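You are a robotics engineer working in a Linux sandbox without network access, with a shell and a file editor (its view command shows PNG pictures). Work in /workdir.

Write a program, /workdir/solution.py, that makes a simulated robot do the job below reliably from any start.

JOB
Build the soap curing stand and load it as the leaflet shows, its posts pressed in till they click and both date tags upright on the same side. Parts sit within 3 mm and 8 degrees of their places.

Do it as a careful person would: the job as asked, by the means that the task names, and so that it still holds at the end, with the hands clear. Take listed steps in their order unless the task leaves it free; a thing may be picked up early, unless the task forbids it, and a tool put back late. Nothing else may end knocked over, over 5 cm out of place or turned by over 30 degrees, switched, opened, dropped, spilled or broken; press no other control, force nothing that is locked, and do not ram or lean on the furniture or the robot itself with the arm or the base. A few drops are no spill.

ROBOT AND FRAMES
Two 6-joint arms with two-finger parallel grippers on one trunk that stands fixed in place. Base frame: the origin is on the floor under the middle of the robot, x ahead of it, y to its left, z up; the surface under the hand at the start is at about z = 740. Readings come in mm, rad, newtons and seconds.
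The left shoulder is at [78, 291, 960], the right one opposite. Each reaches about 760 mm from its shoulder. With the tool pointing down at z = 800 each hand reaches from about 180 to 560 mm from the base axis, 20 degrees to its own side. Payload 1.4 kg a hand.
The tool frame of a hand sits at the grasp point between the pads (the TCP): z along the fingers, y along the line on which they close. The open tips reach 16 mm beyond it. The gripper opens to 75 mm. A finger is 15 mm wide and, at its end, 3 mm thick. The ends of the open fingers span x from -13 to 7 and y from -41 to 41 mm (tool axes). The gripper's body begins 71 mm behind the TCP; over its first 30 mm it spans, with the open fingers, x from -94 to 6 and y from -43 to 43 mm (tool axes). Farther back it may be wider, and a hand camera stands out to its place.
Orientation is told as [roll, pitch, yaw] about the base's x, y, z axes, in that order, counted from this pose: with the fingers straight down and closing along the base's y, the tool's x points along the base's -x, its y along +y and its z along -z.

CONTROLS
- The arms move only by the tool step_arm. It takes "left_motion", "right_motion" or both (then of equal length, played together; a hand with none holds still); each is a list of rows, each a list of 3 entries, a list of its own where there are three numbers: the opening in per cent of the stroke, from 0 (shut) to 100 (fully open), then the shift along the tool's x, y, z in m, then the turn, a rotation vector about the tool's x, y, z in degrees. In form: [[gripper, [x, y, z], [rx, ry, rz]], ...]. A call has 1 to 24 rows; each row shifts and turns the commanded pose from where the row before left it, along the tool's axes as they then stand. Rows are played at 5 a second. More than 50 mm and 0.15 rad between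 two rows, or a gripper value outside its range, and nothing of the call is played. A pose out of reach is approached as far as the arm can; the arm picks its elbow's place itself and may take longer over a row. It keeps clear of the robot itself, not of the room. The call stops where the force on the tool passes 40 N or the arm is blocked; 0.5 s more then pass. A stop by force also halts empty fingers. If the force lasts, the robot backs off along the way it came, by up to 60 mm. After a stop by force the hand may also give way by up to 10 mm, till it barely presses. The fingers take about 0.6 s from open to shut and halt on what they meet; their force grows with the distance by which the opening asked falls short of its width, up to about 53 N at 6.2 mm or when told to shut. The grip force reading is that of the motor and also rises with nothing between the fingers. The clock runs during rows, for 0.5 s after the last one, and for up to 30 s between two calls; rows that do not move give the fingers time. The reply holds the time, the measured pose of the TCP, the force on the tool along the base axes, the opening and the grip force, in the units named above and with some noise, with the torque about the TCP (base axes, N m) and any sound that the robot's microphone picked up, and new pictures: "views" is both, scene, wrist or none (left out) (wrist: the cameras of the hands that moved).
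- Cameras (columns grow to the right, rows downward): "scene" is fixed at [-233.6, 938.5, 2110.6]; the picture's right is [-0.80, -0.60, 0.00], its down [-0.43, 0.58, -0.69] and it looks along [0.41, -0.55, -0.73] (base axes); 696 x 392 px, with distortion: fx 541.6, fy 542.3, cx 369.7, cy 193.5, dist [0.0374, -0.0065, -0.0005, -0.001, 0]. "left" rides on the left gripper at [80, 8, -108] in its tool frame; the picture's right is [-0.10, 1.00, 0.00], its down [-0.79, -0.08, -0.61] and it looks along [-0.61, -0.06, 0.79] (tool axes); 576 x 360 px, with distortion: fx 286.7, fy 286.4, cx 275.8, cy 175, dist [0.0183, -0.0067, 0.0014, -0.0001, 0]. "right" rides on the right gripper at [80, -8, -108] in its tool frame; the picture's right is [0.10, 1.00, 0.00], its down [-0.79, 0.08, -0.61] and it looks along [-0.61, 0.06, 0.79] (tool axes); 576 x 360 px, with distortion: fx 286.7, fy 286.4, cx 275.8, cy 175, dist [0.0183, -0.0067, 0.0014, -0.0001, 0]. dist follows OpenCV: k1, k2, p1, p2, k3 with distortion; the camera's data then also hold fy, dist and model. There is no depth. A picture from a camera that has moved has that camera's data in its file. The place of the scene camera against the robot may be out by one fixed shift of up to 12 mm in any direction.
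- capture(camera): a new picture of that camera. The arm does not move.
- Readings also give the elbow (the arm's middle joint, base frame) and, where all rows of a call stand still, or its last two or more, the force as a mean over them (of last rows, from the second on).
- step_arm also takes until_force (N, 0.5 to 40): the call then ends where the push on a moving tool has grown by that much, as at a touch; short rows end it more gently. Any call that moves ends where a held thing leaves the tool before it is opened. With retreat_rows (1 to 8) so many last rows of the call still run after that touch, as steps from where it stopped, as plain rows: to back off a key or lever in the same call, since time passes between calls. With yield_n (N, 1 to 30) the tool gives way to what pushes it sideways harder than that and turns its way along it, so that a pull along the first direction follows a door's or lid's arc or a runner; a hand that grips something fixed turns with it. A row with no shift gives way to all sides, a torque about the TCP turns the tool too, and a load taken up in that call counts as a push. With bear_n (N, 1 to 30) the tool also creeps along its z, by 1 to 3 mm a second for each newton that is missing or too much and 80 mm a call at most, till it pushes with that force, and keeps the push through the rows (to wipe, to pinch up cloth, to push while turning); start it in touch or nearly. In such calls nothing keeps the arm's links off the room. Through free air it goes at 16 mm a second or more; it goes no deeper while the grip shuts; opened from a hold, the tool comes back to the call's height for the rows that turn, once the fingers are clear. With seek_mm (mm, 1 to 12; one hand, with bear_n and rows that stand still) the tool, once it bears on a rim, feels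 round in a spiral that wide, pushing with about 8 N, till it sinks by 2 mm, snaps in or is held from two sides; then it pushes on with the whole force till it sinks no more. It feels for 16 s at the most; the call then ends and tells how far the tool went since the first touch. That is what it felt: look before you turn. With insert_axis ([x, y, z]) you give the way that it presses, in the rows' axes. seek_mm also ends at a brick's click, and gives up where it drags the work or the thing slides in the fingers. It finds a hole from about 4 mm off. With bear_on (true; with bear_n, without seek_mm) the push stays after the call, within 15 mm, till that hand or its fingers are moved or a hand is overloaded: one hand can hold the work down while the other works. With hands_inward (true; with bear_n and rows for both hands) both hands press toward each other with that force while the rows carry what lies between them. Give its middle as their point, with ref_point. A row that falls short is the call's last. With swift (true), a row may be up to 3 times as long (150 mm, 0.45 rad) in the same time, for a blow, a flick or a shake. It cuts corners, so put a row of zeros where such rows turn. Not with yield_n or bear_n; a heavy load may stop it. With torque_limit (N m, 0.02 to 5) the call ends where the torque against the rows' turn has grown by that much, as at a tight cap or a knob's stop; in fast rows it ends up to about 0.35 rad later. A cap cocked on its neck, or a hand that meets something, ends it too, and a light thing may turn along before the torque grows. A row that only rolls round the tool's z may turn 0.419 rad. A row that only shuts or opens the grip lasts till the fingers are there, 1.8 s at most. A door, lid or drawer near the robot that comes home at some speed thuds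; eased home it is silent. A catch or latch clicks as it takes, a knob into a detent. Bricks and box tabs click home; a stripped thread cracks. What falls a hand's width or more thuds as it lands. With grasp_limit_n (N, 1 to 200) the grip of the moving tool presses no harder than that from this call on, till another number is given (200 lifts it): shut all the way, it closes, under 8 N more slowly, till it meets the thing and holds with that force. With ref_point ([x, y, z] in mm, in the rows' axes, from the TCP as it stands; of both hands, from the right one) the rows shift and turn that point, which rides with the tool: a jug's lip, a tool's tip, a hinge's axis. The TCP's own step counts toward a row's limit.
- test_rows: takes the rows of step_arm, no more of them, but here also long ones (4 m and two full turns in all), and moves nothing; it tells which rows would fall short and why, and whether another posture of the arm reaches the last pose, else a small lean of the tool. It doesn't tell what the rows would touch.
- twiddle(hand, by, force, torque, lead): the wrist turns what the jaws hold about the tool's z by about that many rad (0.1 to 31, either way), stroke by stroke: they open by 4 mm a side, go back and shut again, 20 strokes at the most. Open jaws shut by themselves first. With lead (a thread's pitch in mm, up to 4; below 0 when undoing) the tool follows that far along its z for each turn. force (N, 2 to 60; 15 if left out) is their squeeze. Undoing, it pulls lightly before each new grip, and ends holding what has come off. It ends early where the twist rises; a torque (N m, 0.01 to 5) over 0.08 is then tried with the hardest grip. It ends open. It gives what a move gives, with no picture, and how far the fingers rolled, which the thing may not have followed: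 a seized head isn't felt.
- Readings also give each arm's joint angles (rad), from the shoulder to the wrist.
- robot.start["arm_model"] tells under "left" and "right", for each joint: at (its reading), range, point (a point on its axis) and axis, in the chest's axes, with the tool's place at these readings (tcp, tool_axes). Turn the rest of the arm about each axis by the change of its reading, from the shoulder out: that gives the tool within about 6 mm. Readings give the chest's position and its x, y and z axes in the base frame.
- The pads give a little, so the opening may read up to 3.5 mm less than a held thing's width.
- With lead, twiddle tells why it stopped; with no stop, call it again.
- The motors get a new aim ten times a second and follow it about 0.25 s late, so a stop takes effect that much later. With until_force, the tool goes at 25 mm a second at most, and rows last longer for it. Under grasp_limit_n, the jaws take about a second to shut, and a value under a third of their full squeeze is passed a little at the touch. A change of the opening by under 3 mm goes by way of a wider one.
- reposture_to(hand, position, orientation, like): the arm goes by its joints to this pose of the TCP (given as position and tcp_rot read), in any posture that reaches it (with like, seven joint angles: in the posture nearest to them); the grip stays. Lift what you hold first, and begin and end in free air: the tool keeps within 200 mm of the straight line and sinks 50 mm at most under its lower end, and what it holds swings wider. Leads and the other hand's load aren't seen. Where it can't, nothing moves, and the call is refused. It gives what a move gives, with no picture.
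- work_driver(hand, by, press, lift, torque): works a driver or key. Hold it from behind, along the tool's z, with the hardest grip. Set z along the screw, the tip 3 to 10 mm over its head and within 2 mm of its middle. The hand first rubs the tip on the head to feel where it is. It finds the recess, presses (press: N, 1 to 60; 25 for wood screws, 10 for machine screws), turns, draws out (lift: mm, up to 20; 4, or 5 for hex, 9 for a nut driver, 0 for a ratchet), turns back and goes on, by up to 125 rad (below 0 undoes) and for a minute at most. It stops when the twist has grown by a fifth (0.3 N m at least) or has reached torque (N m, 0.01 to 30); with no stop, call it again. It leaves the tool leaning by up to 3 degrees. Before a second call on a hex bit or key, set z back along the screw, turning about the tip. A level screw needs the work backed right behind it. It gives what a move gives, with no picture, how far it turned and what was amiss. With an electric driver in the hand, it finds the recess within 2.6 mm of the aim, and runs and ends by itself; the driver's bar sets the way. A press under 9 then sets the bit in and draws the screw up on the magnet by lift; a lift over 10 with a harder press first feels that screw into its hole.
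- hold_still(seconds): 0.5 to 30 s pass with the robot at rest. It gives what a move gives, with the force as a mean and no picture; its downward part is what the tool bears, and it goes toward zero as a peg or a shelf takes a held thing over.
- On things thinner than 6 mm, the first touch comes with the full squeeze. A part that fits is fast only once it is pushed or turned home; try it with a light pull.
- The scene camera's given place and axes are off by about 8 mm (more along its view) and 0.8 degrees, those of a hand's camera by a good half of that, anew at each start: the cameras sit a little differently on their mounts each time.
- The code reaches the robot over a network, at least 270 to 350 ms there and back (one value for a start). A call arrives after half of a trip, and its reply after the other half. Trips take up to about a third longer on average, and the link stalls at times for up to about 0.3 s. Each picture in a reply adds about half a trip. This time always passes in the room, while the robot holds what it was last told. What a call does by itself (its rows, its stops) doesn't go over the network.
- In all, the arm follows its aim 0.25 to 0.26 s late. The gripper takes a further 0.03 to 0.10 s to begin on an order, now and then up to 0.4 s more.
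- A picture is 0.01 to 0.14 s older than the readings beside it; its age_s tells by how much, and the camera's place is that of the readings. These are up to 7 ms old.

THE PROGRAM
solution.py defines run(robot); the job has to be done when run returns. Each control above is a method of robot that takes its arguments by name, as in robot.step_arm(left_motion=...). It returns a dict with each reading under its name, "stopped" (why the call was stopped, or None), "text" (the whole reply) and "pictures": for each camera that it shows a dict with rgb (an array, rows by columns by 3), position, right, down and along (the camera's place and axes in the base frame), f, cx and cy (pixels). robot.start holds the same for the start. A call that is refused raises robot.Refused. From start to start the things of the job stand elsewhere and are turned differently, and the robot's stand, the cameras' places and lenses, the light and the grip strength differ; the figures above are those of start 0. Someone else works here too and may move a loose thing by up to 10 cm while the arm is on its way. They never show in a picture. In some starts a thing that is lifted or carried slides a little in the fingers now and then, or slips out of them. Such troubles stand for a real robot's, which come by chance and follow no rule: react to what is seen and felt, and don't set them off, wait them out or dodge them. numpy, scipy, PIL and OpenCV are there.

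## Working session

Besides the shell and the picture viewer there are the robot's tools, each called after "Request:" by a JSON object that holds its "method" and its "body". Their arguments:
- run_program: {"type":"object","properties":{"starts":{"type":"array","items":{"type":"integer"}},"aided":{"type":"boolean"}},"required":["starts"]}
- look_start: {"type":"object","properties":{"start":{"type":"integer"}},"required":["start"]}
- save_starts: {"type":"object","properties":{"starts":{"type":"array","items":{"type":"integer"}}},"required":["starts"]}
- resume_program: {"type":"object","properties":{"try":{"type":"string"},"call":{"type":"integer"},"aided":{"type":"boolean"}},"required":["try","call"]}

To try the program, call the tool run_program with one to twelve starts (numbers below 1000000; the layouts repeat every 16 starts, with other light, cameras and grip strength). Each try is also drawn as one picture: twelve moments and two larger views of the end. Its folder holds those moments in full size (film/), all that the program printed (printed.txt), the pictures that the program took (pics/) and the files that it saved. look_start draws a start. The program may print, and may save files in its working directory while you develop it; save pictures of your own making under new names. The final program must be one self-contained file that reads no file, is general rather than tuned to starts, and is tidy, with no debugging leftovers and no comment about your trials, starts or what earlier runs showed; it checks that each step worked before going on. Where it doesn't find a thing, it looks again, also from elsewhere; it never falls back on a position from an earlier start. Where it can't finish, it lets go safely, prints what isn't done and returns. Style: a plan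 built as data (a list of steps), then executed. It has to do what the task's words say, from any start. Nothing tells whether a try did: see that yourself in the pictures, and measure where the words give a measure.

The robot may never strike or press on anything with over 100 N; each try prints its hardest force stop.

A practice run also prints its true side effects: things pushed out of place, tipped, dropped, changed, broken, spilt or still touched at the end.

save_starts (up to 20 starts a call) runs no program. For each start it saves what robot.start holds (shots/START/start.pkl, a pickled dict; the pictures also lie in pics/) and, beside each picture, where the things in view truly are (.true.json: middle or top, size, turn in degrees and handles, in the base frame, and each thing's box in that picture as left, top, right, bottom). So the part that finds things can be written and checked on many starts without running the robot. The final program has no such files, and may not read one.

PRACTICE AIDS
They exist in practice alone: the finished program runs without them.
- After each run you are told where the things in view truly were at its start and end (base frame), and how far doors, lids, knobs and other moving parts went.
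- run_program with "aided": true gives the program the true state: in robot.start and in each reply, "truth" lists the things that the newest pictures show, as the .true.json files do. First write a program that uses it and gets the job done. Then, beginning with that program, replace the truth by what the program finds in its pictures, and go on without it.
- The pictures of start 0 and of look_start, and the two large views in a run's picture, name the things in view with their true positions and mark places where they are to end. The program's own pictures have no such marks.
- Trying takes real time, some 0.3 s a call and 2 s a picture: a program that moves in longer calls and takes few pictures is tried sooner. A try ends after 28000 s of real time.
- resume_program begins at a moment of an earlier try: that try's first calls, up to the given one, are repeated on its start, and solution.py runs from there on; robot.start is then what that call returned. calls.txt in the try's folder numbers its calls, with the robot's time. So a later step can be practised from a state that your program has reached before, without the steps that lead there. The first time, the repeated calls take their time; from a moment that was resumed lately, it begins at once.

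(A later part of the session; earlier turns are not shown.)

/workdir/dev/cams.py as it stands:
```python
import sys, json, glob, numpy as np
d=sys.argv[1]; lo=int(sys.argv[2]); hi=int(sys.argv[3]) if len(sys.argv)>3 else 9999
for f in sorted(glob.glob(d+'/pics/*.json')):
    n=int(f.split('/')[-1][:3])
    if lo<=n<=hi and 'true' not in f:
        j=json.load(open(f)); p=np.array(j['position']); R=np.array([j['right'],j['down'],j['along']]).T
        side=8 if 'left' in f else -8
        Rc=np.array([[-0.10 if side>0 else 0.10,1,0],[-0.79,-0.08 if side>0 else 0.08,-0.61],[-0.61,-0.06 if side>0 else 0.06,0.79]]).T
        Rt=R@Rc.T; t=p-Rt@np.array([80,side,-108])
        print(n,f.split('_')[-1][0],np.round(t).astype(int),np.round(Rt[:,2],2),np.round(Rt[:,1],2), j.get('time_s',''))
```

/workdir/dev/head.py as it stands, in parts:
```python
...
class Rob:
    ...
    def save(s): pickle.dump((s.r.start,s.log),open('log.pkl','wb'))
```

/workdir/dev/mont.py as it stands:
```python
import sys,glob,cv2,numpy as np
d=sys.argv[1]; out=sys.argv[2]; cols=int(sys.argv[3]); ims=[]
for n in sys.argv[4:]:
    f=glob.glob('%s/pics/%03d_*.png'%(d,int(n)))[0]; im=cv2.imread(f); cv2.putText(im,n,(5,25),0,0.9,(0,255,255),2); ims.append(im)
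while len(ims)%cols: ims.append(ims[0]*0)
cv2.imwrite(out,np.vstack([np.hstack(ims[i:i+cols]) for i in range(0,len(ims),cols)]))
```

View /workdir/v/m1.png

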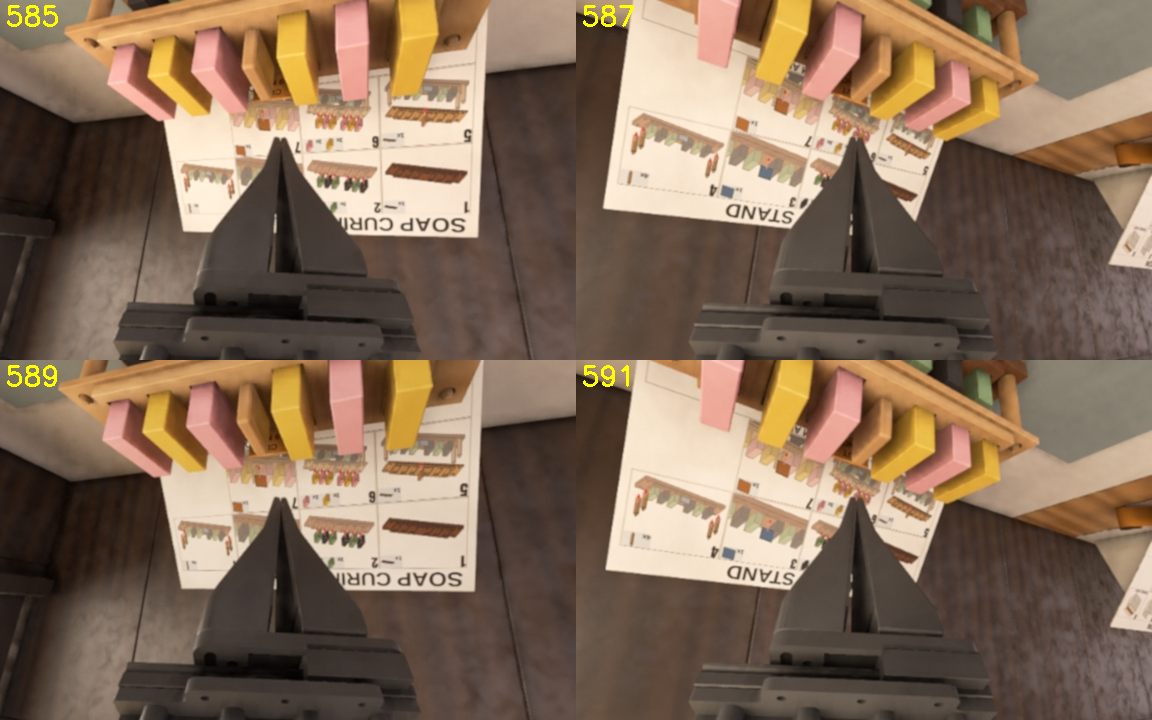

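View /workdir/v/m2.png

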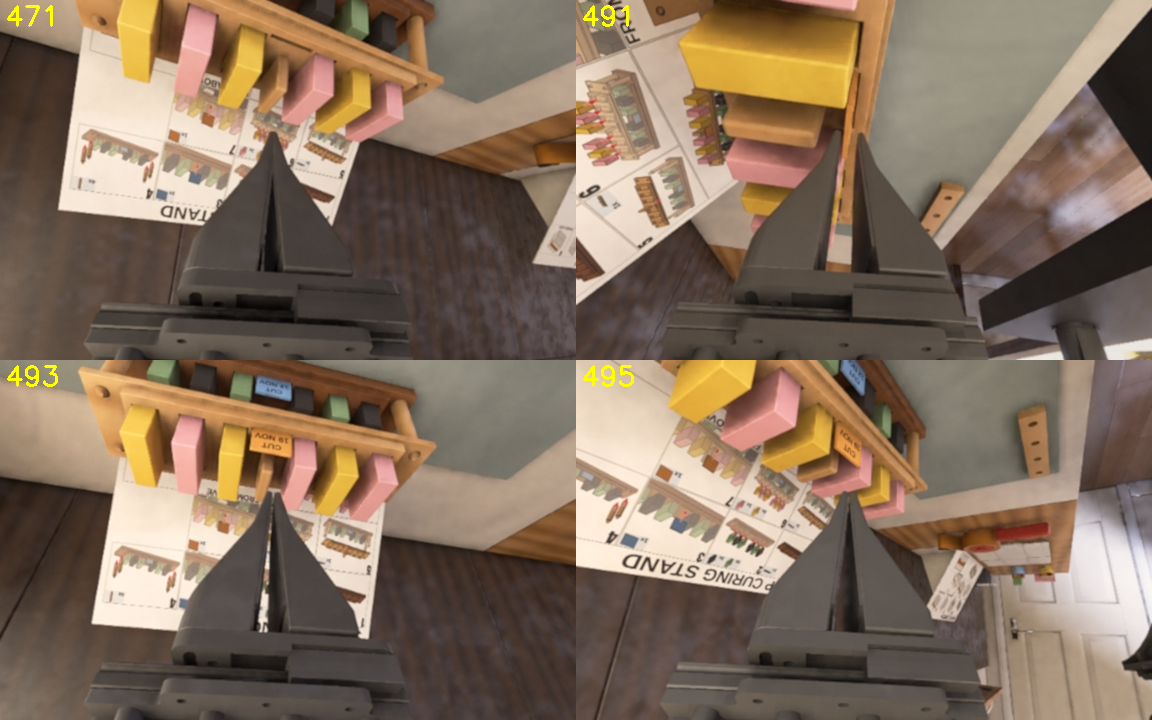

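View /workdir/v/m3.png

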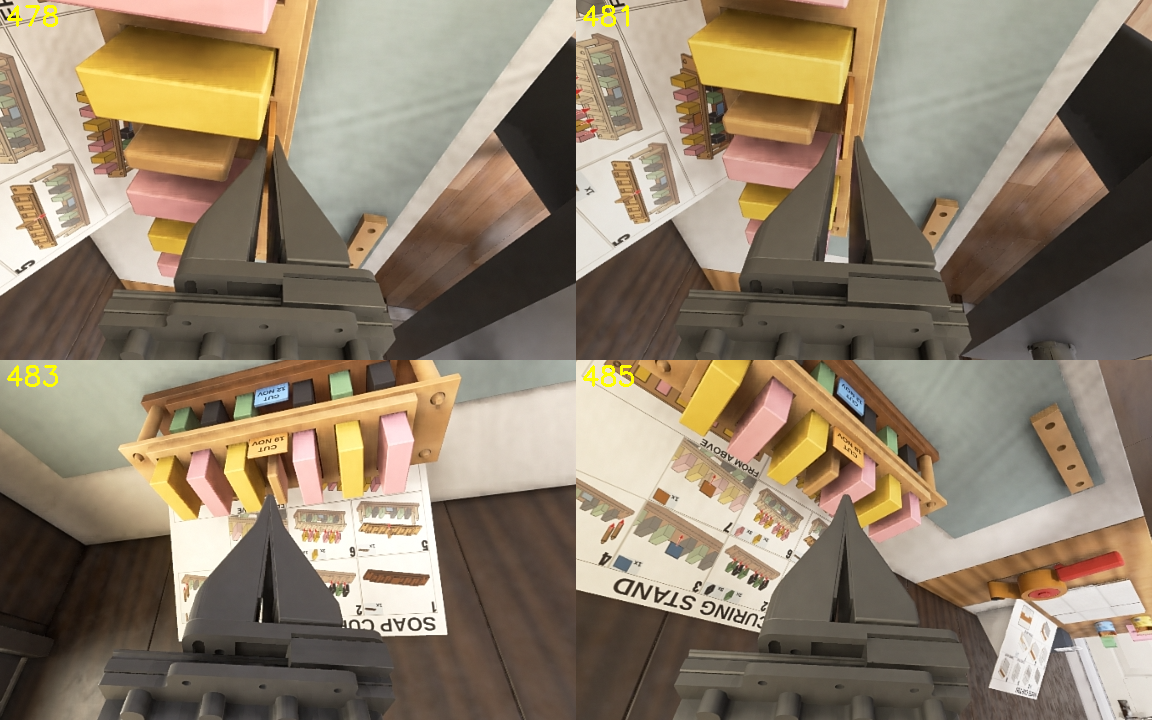

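```bash
cd /workdir; python dev/mont.py runs/042_start243 v/m1.png 3 220 223 226 228 320 322 352 354 581; python dev/cams.py runs/042_start243 0 | sed -n '120,150p'; grep -n -i "click\|thud" runs/042_start243/calls.txt | head -20
```

```text
506 l [533   1 920] [ 0.68  0.01 -0.73] [-0.07  1.   -0.04] 
508 l [533   1 918] [ 0.68  0.02 -0.73] [-0.07  1.   -0.04] 
510 l [537   0 916] [ 0.69  0.02 -0.72] [-0.07  1.   -0.05] 
511 l [537   0 916] [ 0.69  0.02 -0.72] [-0.07  1.   -0.05] 
515 l [522   0 946] [ 0.68  0.01 -0.73] [-0.06  1.   -0.05] 
517 l [407 214 849] [ 0.32 -0.71 -0.62] [ 0.91  0.43 -0.04] 
524 l [ 522 -118  937] [ 0.81 -0.02 -0.59] [-0.02  1.   -0.07] 
532 l [ 524 -115  906] [ 0.81 -0.01 -0.58] [-0.03  1.   -0.06] 
536 l [ 510 -116  940] [ 0.81 -0.02 -0.58] [-0.03  1.   -0.07] 
541 r [430 247 849] [ 0.38  0.69 -0.61] [-0.86  0.51  0.04] 
548 r [ 526 -198  923] [ 0.78  0.03 -0.63] [-0.02  1.    0.03] 
553 r [ 533 -201  893] [ 0.79  0.04 -0.61] [-0.02  1.    0.04] 
556 r [ 520 -201  922] [ 0.79  0.04 -0.61] [-0.02  1.    0.04] 
558 r [ 440  -39 1006] [ 0.5  -0.17 -0.85] [0.34 0.95 0.01] 
560 r [ 444 -127 1005] [ 0.49  0.26 -0.83] [-0.42  0.91  0.04] 
562 r [ 348 -314  834] [-0.04 -0.61 -0.79] [ 1.   -0.01 -0.04] 
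570 r [571 -78 959] [ 0.1   0.66 -0.74] [-1.    0.02 -0.12] 
574 r [583 -77 929] [ 0.1   0.69 -0.72] [-1.    0.02 -0.12] 
578 r [586 -77 899] [ 0.1   0.69 -0.71] [-1.    0.01 -0.13] 
581 r [583 -90 926] [ 0.1   0.69 -0.72] [-1.    0.02 -0.13] 
585 r [ 478  -38 1000] [ 0.5  -0.18 -0.85] [0.36 0.94 0.01] 
587 r [ 480 -126 1000] [ 0.5   0.26 -0.83] [-0.4   0.92  0.04] 
589 r [ 480  -36 1003] [ 0.5  -0.17 -0.84] [0.36 0.94 0.02] 
591 r [ 479 -127  999] [ 0.5   0.25 -0.83] [-0.4   0.92  0.04] 
```

View /workdir/v/m1.png

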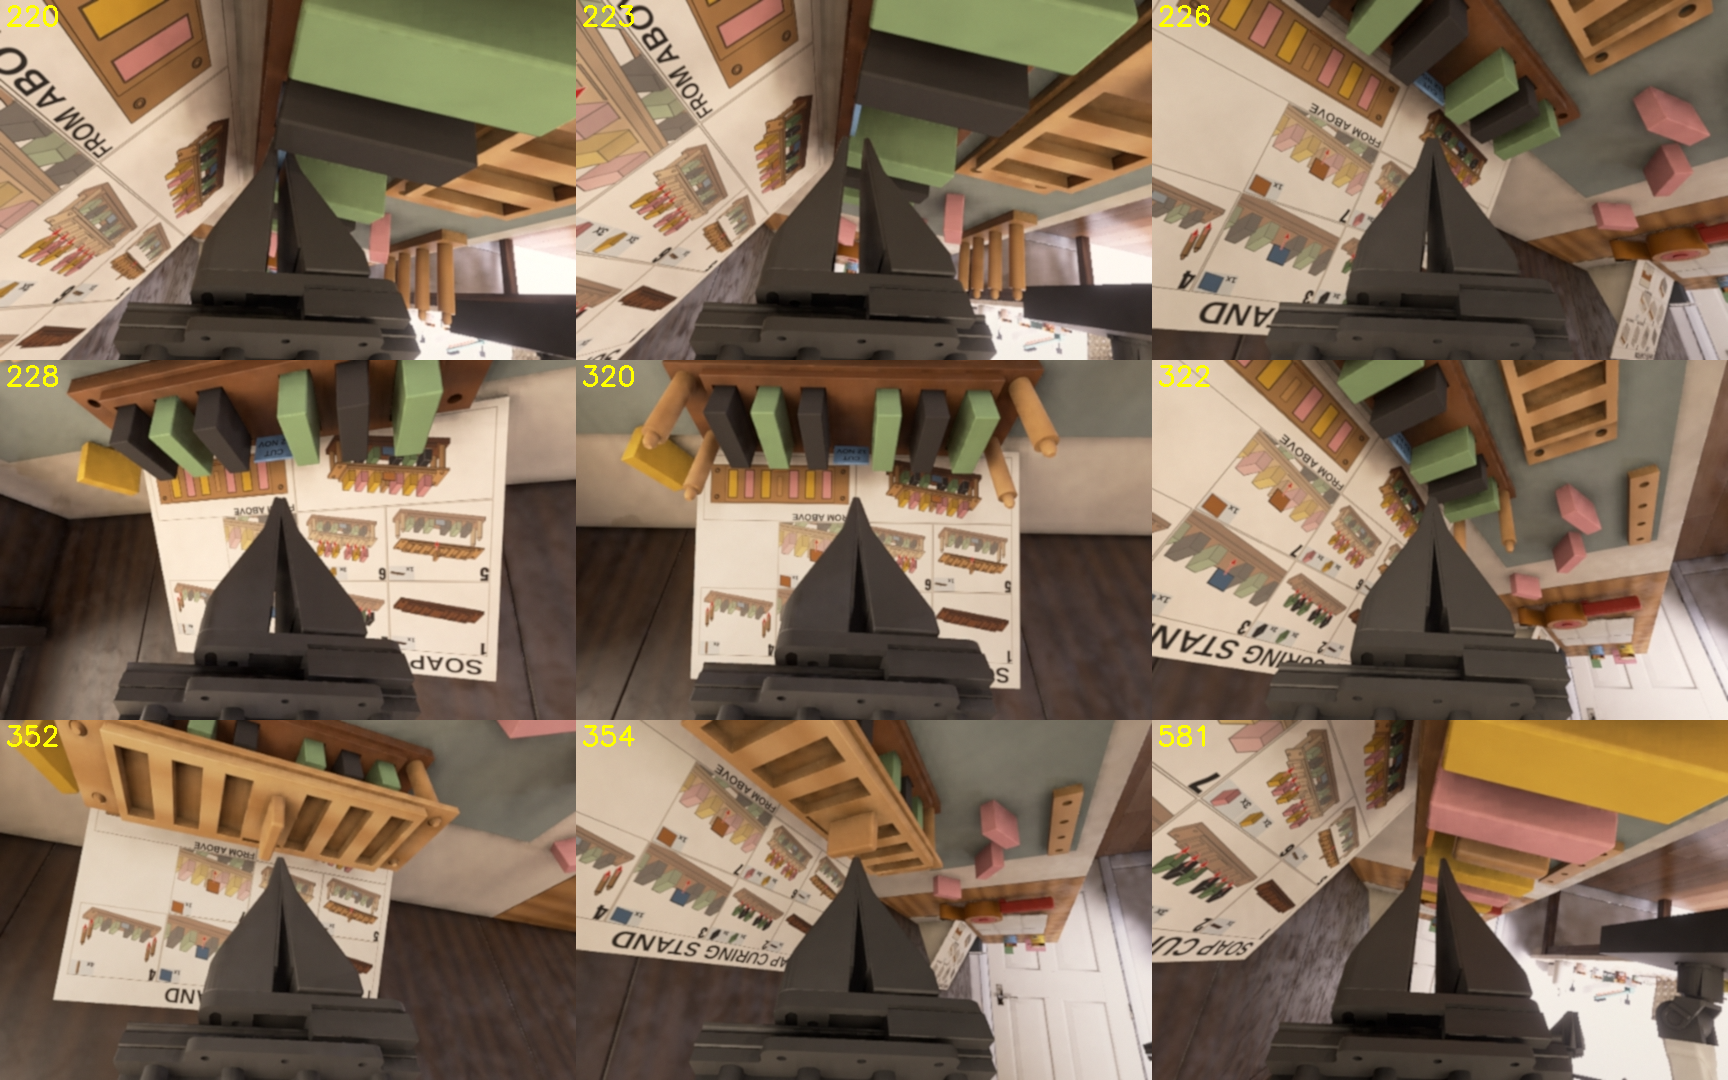

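View /workdir/runs/042_start243/film.png

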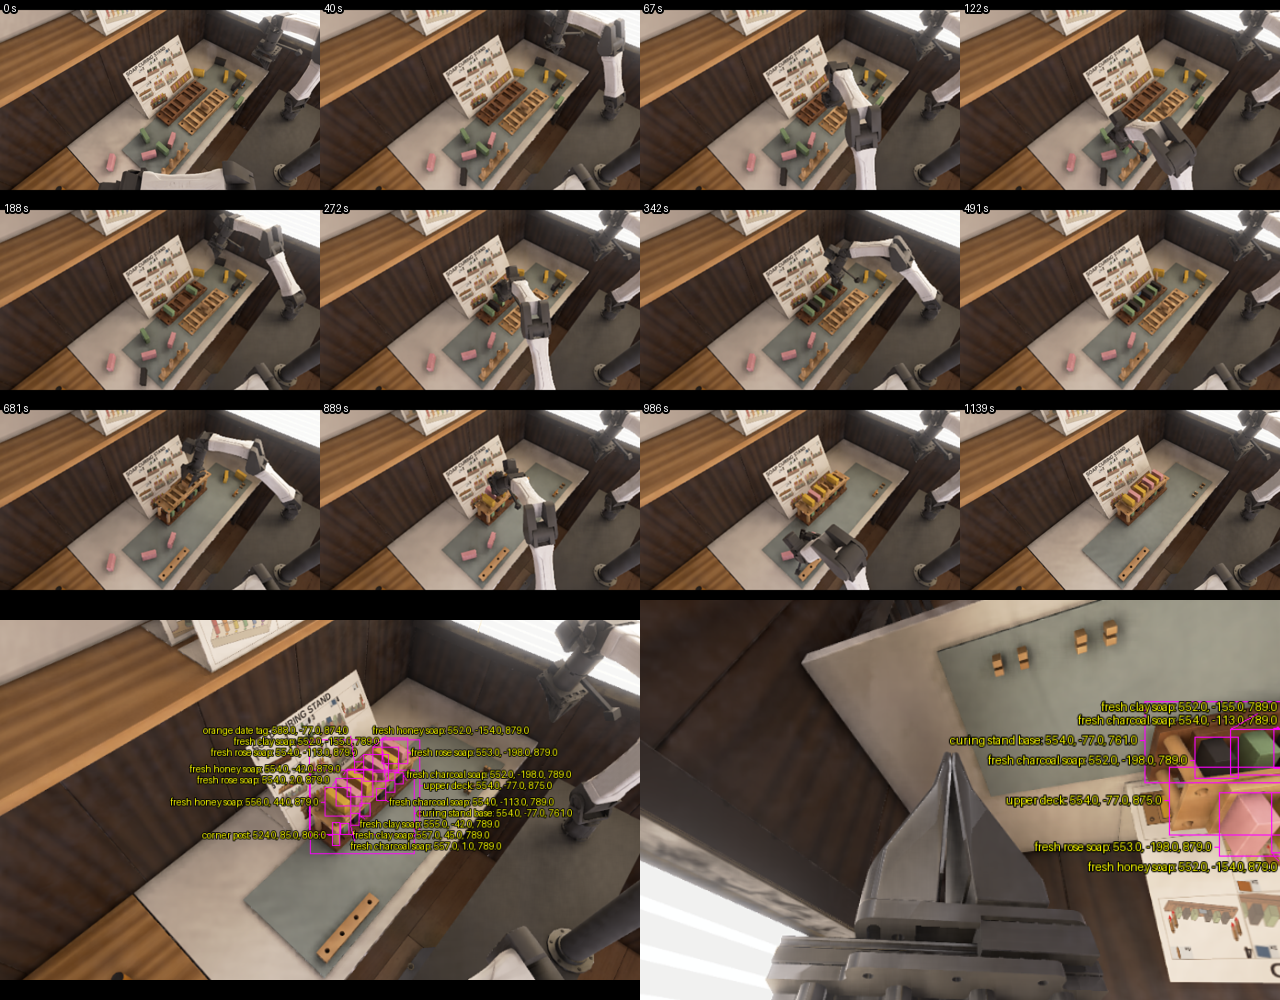

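Request:
{"method": "run_program", "body": {"starts": [248,249,250,252]}}

```text
start 248: the program ran to its end; ended at 976 s after 447 calls; force stops 0; side effects: none; picture: runs/043_start248/film.png
truly, at the start (base frame, mm): curing stand base middle [586.0, -122.0, 761.0], turned -90.0 degrees; upper deck middle [446.0, -122.0, 775.0], turned -90.0 degrees; fresh charcoal soap middle [603.0, -382.0, 771.0], turned 102.0 degrees; fresh clay soap middle [613.0, 188.0, 771.0], turned -47.0 degrees; fresh charcoal soap middle [484.0, -586.0, 751.0], turned -76.0 degrees; fresh clay soap middle [496.0, 415.0, 765.0], turned 110.0 degrees; fresh charcoal soap middle [611.0, 114.0, 771.0], turned 81.0 degrees; fresh clay soap middle [486.0, -481.0, 771.0], turned -90.0 degrees; fresh rose soap middle [703.0, 198.0, 765.0], turned -179.0 degrees; fresh honey soap middle [496.0, -429.0, 771.0], turned -66.0 degrees; fresh rose soap middle [485.0, 242.0, 771.0], turned 106.0 degrees; fresh honey soap middle [623.0, -532.0, 771.0], turned 9.0 degrees; fresh rose soap middle [581.0, 264.0, 771.0], turned -118.0 degrees; fresh honey soap middle [376.0, -563.0, 770.0], turned 126.0 degrees; blue date tag middle [398.0, -472.0, 766.0], turned -90.0 degrees; orange date tag middle [398.0, -382.0, 766.0], turned -90.0 degrees
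truly, at the end (base frame, mm): curing stand base middle [586.0, -122.0, 761.0], turned -90.0 degrees; upper deck middle [587.0, -122.0, 875.0], turned -90.0 degrees; fresh charcoal soap middle [586.0, -201.0, 789.0], turned 90.0 degrees; fresh clay soap middle [587.0, -158.0, 789.0], turned -91.0 degrees; fresh charcoal soap middle [586.0, -87.0, 789.0], turned 90.0 degrees; fresh clay soap middle [587.0, -43.0, 789.0], turned 91.0 degrees; fresh charcoal soap middle [588.0, -1.0, 789.0], turned 90.0 degrees; fresh clay soap middle [586.0, -244.0, 789.0], turned -90.0 degrees; fresh rose soap middle [587.0, -1.0, 879.0], turned -89.0 degrees; fresh honey soap middle [587.0, -244.0, 879.0], turned -90.0 degrees; fresh rose soap middle [588.0, -201.0, 879.0], turned 90.0 degrees; fresh honey soap middle [588.0, -43.0, 879.0], turned 90.0 degrees; fresh rose soap middle [588.0, -87.0, 879.0], turned -90.0 degrees; fresh honey soap middle [588.0, -158.0, 879.0], turned -90.0 degrees; blue date tag middle [550.0, -122.0, 784.0], turned 90.0 degrees; orange date tag middle [550.0, -122.0, 874.0], turned 90.0 degrees

start 249: the program ran to its end; ended at 1085 s after 534 calls; force stops 0; side effects: none; picture: runs/043_start249/film.png
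truly, at the start (base frame, mm): curing stand base middle [586.0, -72.0, 761.0], turned -90.0 degrees; upper deck middle [436.0, -94.0, 775.0], turned 95.0 degrees; fresh charcoal soap middle [503.0, -311.0, 771.0], turned -87.0 degrees; fresh clay soap middle [530.0, 352.0, 771.0], turned 7.0 degrees; fresh charcoal soap middle [400.0, -538.0, 751.0], turned -80.0 degrees; fresh clay soap middle [592.0, 152.0, 771.0], turned 86.0 degrees; fresh charcoal soap middle [668.0, 338.0, 769.0], turned -58.0 degrees; fresh clay soap middle [687.0, -484.0, 751.0], turned 9.0 degrees; fresh rose soap middle [434.0, 450.0, 765.0], turned -72.0 degrees; fresh honey soap middle [527.0, -370.0, 771.0], turned -120.0 degrees; fresh rose soap middle [603.0, 241.0, 771.0], turned -17.0 degrees; fresh honey soap middle [497.0, -511.0, 770.0], turned 28.0 degrees; fresh rose soap middle [482.0, 200.0, 771.0], turned 132.0 degrees; fresh honey soap middle [662.0, -369.0, 769.0], turned 107.0 degrees; blue date tag middle [398.0, -422.0, 766.0], turned -90.0 degrees; orange date tag middle [398.0, -332.0, 766.0], turned -90.0 degrees
truly, at the end (base frame, mm): curing stand base middle [587.0, -72.0, 761.0], turned -90.0 degrees; upper deck middle [588.0, -71.0, 875.0], turned -90.0 degrees; fresh charcoal soap middle [587.0, -151.0, 789.0], turned -90.0 degrees; fresh clay soap middle [588.0, 7.0, 789.0], turned -90.0 degrees; fresh charcoal soap middle [587.0, -35.0, 789.0], turned -90.0 degrees; fresh clay soap middle [588.0, -192.0, 789.0], turned 90.0 degrees; fresh charcoal soap middle [587.0, 49.0, 789.0], turned -91.0 degrees; fresh clay soap middle [587.0, -107.0, 789.0], turned 90.0 degrees; fresh rose soap middle [588.0, 50.0, 879.0], turned -90.0 degrees; fresh honey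 soap middle [589.0, -192.0, 879.0], turned -90.0 degrees; fresh rose soap middle [589.0, -35.0, 879.0], turned -91.0 degrees; fresh honey soap middle [589.0, -108.0, 879.0], turned 90.0 degrees; fresh rose soap middle [589.0, -150.0, 879.0], turned 90.0 degrees; fresh honey soap middle [589.0, 8.0, 879.0], turned 90.0 degrees; blue date tag middle [551.0, -72.0, 784.0], turned 90.0 degrees; corner post middle [553.0, 90.0, 806.0], turned -110.0 degrees

start 250: the program ran to its end; ended at 1009 s after 461 calls; force stops 0; side effects: none; picture: runs/043_start250/film.png
truly, at the start (base frame, mm): curing stand base middle [586.0, -22.0, 761.0], turned -90.0 degrees; upper deck middle [446.0, -22.0, 775.0], turned -90.0 degrees; fresh charcoal soap middle [513.0, -320.0, 771.0], turned 2.0 degrees; fresh clay soap middle [548.0, 345.0, 771.0], turned -1.0 degrees; fresh charcoal soap middle [552.0, -418.0, 771.0], turned -85.0 degrees; fresh clay soap middle [475.0, 343.0, 771.0], turned 139.0 degrees; fresh charcoal soap middle [613.0, 373.0, 771.0], turned 94.0 degrees; fresh clay soap middle [443.0, -287.0, 771.0], turned 174.0 degrees; fresh rose soap middle [472.0, 437.0, 768.0], turned 14.0 degrees; fresh honey soap middle [734.0, -311.0, 765.0], turned 68.0 degrees; fresh rose soap middle [625.0, 214.0, 771.0], turned -46.0 degrees; fresh honey soap middle [456.0, -517.0, 765.0], turned 43.0 degrees; fresh rose soap middle [486.0, 213.0, 771.0], turned -90.0 degrees; fresh honey soap middle [661.0, -427.0, 765.0], turned -7.0 degrees; blue date tag middle [398.0, -372.0, 766.0], turned -90.0 degrees; orange date tag middle [398.0, -282.0, 766.0], turned -90.0 degrees
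truly, at the end (base frame, mm): curing stand base middle [586.0, -22.0, 761.0], turned -90.0 degrees; upper deck middle [587.0, -22.0, 875.0], turned -90.0 degrees; fresh charcoal soap middle [585.0, 15.0, 789.0], turned 90.0 degrees; fresh clay soap middle [587.0, -59.0, 789.0], turned -90.0 degrees; fresh charcoal soap middle [586.0, -101.0, 789.0], turned -90.0 degrees; fresh clay soap middle [587.0, 56.0, 789.0], turned 90.0 degrees; fresh charcoal soap middle [587.0, 99.0, 789.0], turned 90.0 degrees; fresh clay soap middle [585.0, -142.0, 789.0], turned -89.0 degrees; fresh rose soap middle [588.0, 14.0, 879.0], turned -90.0 degrees; fresh honey soap middle [587.0, 57.0, 879.0], turned 90.0 degrees; fresh rose soap middle [588.0, -101.0, 879.0], turned -90.0 degrees; fresh honey soap middle [586.0, -59.0, 879.0], turned 90.0 degrees; fresh rose soap middle [586.0, 99.0, 879.0], turned -90.0 degrees; fresh honey soap middle [588.0, -144.0, 879.0], turned 90.0 degrees; blue date tag middle [549.0, -22.0, 784.0], turned 90.0 degrees; orange date tag middle [550.0, -23.0, 874.0], turned -90.0 degrees

start 252: the program ran to its end; ended at 1020 s after 475 calls; force stops 0; side effects: none; picture: runs/043_start252/film.png
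truly, at the start (base frame, mm): curing stand base middle [586.0, -172.0, 761.0], turned -90.0 degrees; upper deck middle [446.0, -172.0, 775.0], turned -90.0 degrees; fresh charcoal soap middle [477.0, -449.0, 771.0], turned 88.0 degrees; fresh clay soap middle [612.0, 54.0, 771.0], turned -82.0 degrees; fresh charcoal soap middle [595.0, -507.0, 771.0], turned -126.0 degrees; fresh clay soap middle [422.0, 333.0, 765.0], turned -26.0 degrees; fresh charcoal soap middle [498.0, 308.0, 765.0], turned 154.0 degrees; fresh clay soap middle [665.0, -439.0, 765.0], turned 174.0 degrees; fresh rose soap middle [457.0, 123.0, 771.0], turned -40.0 degrees; fresh honey soap middle [383.0, -622.0, 765.0], turned -105.0 degrees; fresh rose soap middle [544.0, 85.0, 771.0], turned -12.0 degrees; fresh honey soap middle [624.0, -639.0, 751.0], turned 100.0 degrees; fresh rose soap middle [568.0, 332.0, 765.0], turned -151.0 degrees; fresh honey soap middle [591.0, -407.0, 771.0], turned -90.0 degrees; blue date tag middle [398.0, -522.0, 766.0], turned -90.0 degrees; orange date tag middle [398.0, -432.0, 766.0], turned -90.0 degrees
truly, at the end (base frame, mm): curing stand base middle [586.0, -172.0, 761.0], turned -90.0 degrees; upper deck middle [587.0, -172.0, 875.0], turned -90.0 degrees; fresh charcoal soap middle [587.0, -251.0, 789.0], turned 90.0 degrees; fresh clay soap middle [586.0, -293.0, 789.0], turned -89.0 degrees; fresh charcoal soap middle [587.0, -137.0, 789.0], turned -90.0 degrees; fresh clay soap middle [587.0, -93.0, 789.0], turned -89.0 degrees; fresh charcoal soap middle [587.0, -52.0, 789.0], turned 90.0 degrees; fresh clay soap middle [587.0, -209.0, 789.0], turned 90.0 degrees; fresh rose soap middle [588.0, -135.0, 879.0], turned -90.0 degrees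; fresh honey soap middle [588.0, -93.0, 879.0], turned -90.0 degrees; fresh rose soap middle [588.0, -249.0, 879.0], turned 90.0 degrees; fresh honey soap middle [588.0, -207.0, 879.0], turned 90.0 degrees; fresh rose soap middle [586.0, -51.0, 879.0], turned -90.0 degrees; fresh honey soap middle [588.0, -293.0, 879.0], turned -90.0 degrees; blue date tag middle [550.0, -173.0, 784.0], turned 90.0 degrees; orange date tag middle [550.0, -173.0, 874.0], turned 91.0 degrees
```

```bash
cd /workdir; for s in 248 249 250 252; do echo == $s; cat runs/043_start$s/printed.txt; python dev/cams.py runs/043_start$s 0 | tail -2; done
a=$(python dev/cams.py runs/043_start249 0 | tail -2 | awk '{print $1}' | tr '\n' ' '); python dev/mont.py runs/043_start249 v/m1.png 2 $a
b=$(python dev/cams.py runs/043_start250 0 | tail -2 | awk '{print $1}' | tr '\n' ' '); python dev/mont.py runs/043_start250 v/m2.png 2 $b
python - <<'E'
from PIL import Image
a=Image.open('v/m1.png').rotate(180);b=Image.open('v/m2.png').rotate(180)
c=Image.new('RGB',(a.width,a.height+b.height));c.paste(a,(0,0));c.paste(b,(0,a.height));c.resize((int(c.width*1.4),int(c.height*1.4)),Image.LANCZOS).save('v/m3.png')
E
echo; cat runs/042_start2*/printed.txt | sort | uniq -c; grep -il "thud" runs/042_*/calls.txt runs/043_*/calls.txt; head -5 runs/043_start248/calls.txt; cmp solution.py runs/043_start248/solution.py && echo same; grep -n "open(\|pickle\|imwrite\|truth\|np.load\|np.save" solution.py; wc -l solution.py
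```

```text
== 248
495 r [ 470 -125 1033] [ 0.38  0.04 -0.92] [-0.06  1.    0.02] 
497 r [ 471 -211 1005] [ 0.39  0.42 -0.82] [-0.73  0.69  0.  ] 
== 249
586 r [ 475 -106 1029] [ 0.29  0.19 -0.94] [-0.43  0.91  0.05] 
588 r [ 436  -32 1003] [ 0.51 -0.16 -0.84] [0.34 0.94 0.03] 
== 250
510 r [ 431   15 1006] [ 0.56 -0.11 -0.82] [0.26 0.97 0.05] 
512 r [ 443  -78 1012] [ 0.53  0.31 -0.79] [-0.48  0.88  0.02] 
== 252
524 r [ 473 -151 1029] [ 0.33 -0.06 -0.94] [0.3  0.96 0.04] 
526 r [ 492 -230 1027] [ 0.24  0.25 -0.94] [-0.67  0.75  0.03] 

      3 Trying again: the charcoal soap is not seen in its place
      1 Trying again: the charcoal soap slipped out of the fingers
      1 Trying again: the clay soap slipped out of the fingers
      1 Trying again: the deck is not seen in its place
      1 Trying again: the honey soap slipped out of the fingers
      1 Trying again: the orange tag slipped out of the fingers
      1 Trying again: the post is not seen in its place
1 2.7 s step_arm
2 5.8 s step_arm
3 6.3 s capture
4 9.9 s step_arm
5 10.2 s capture
same
2518 solution.py
```

View /workdir/v/m3.png

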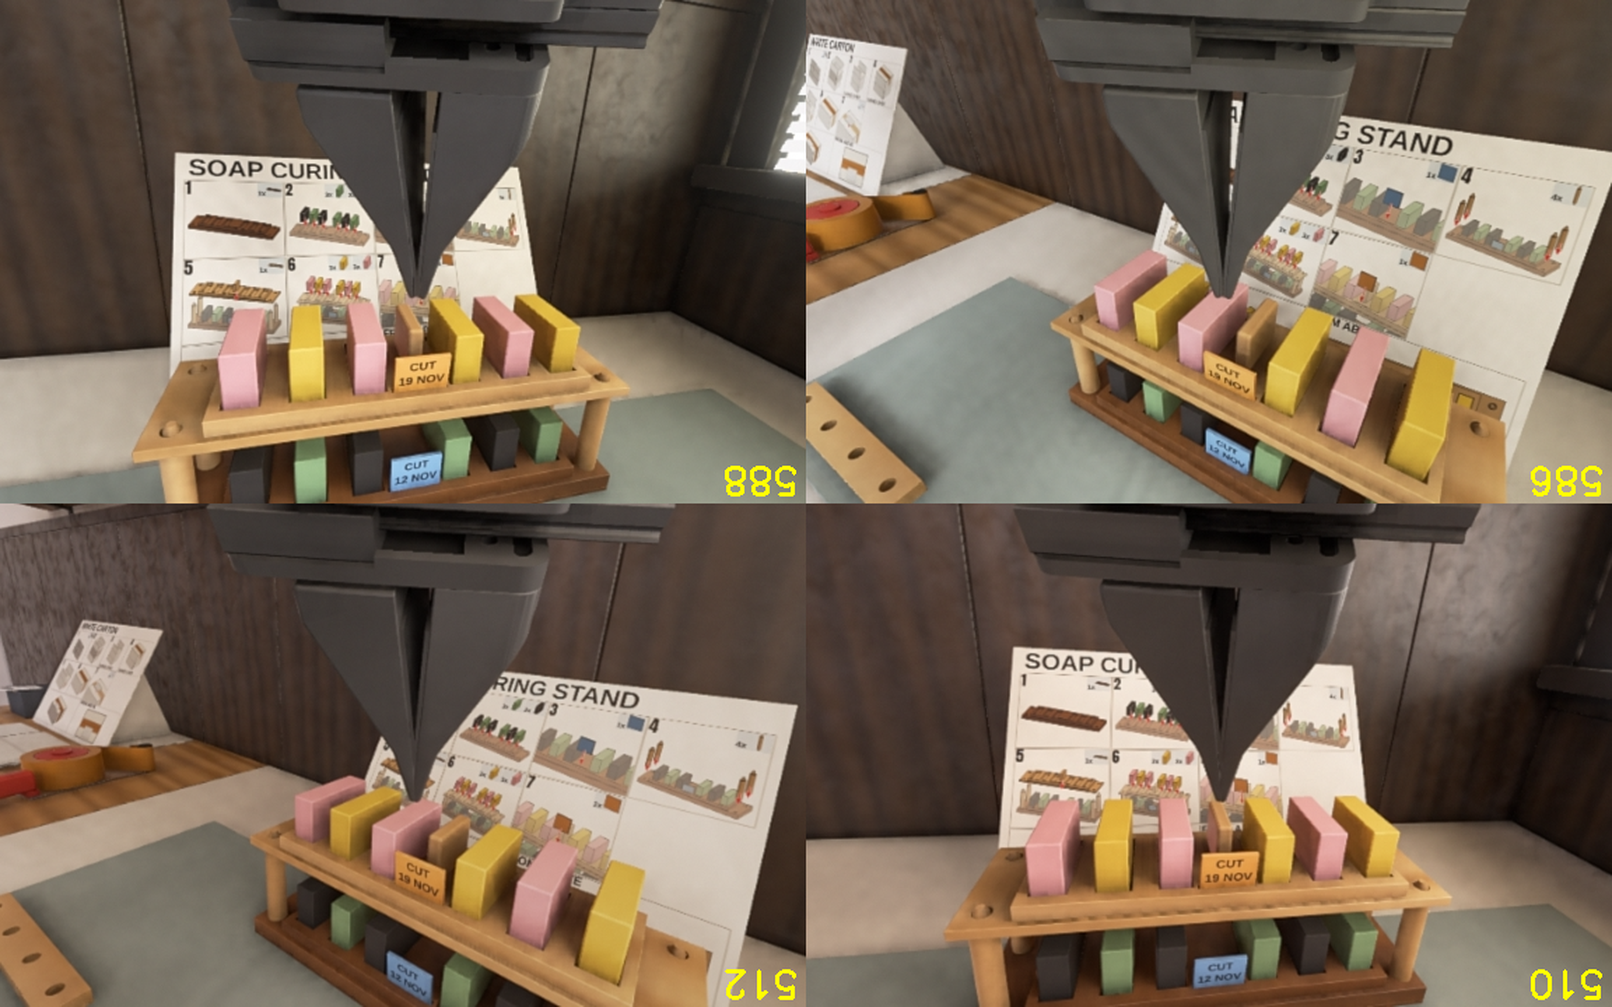

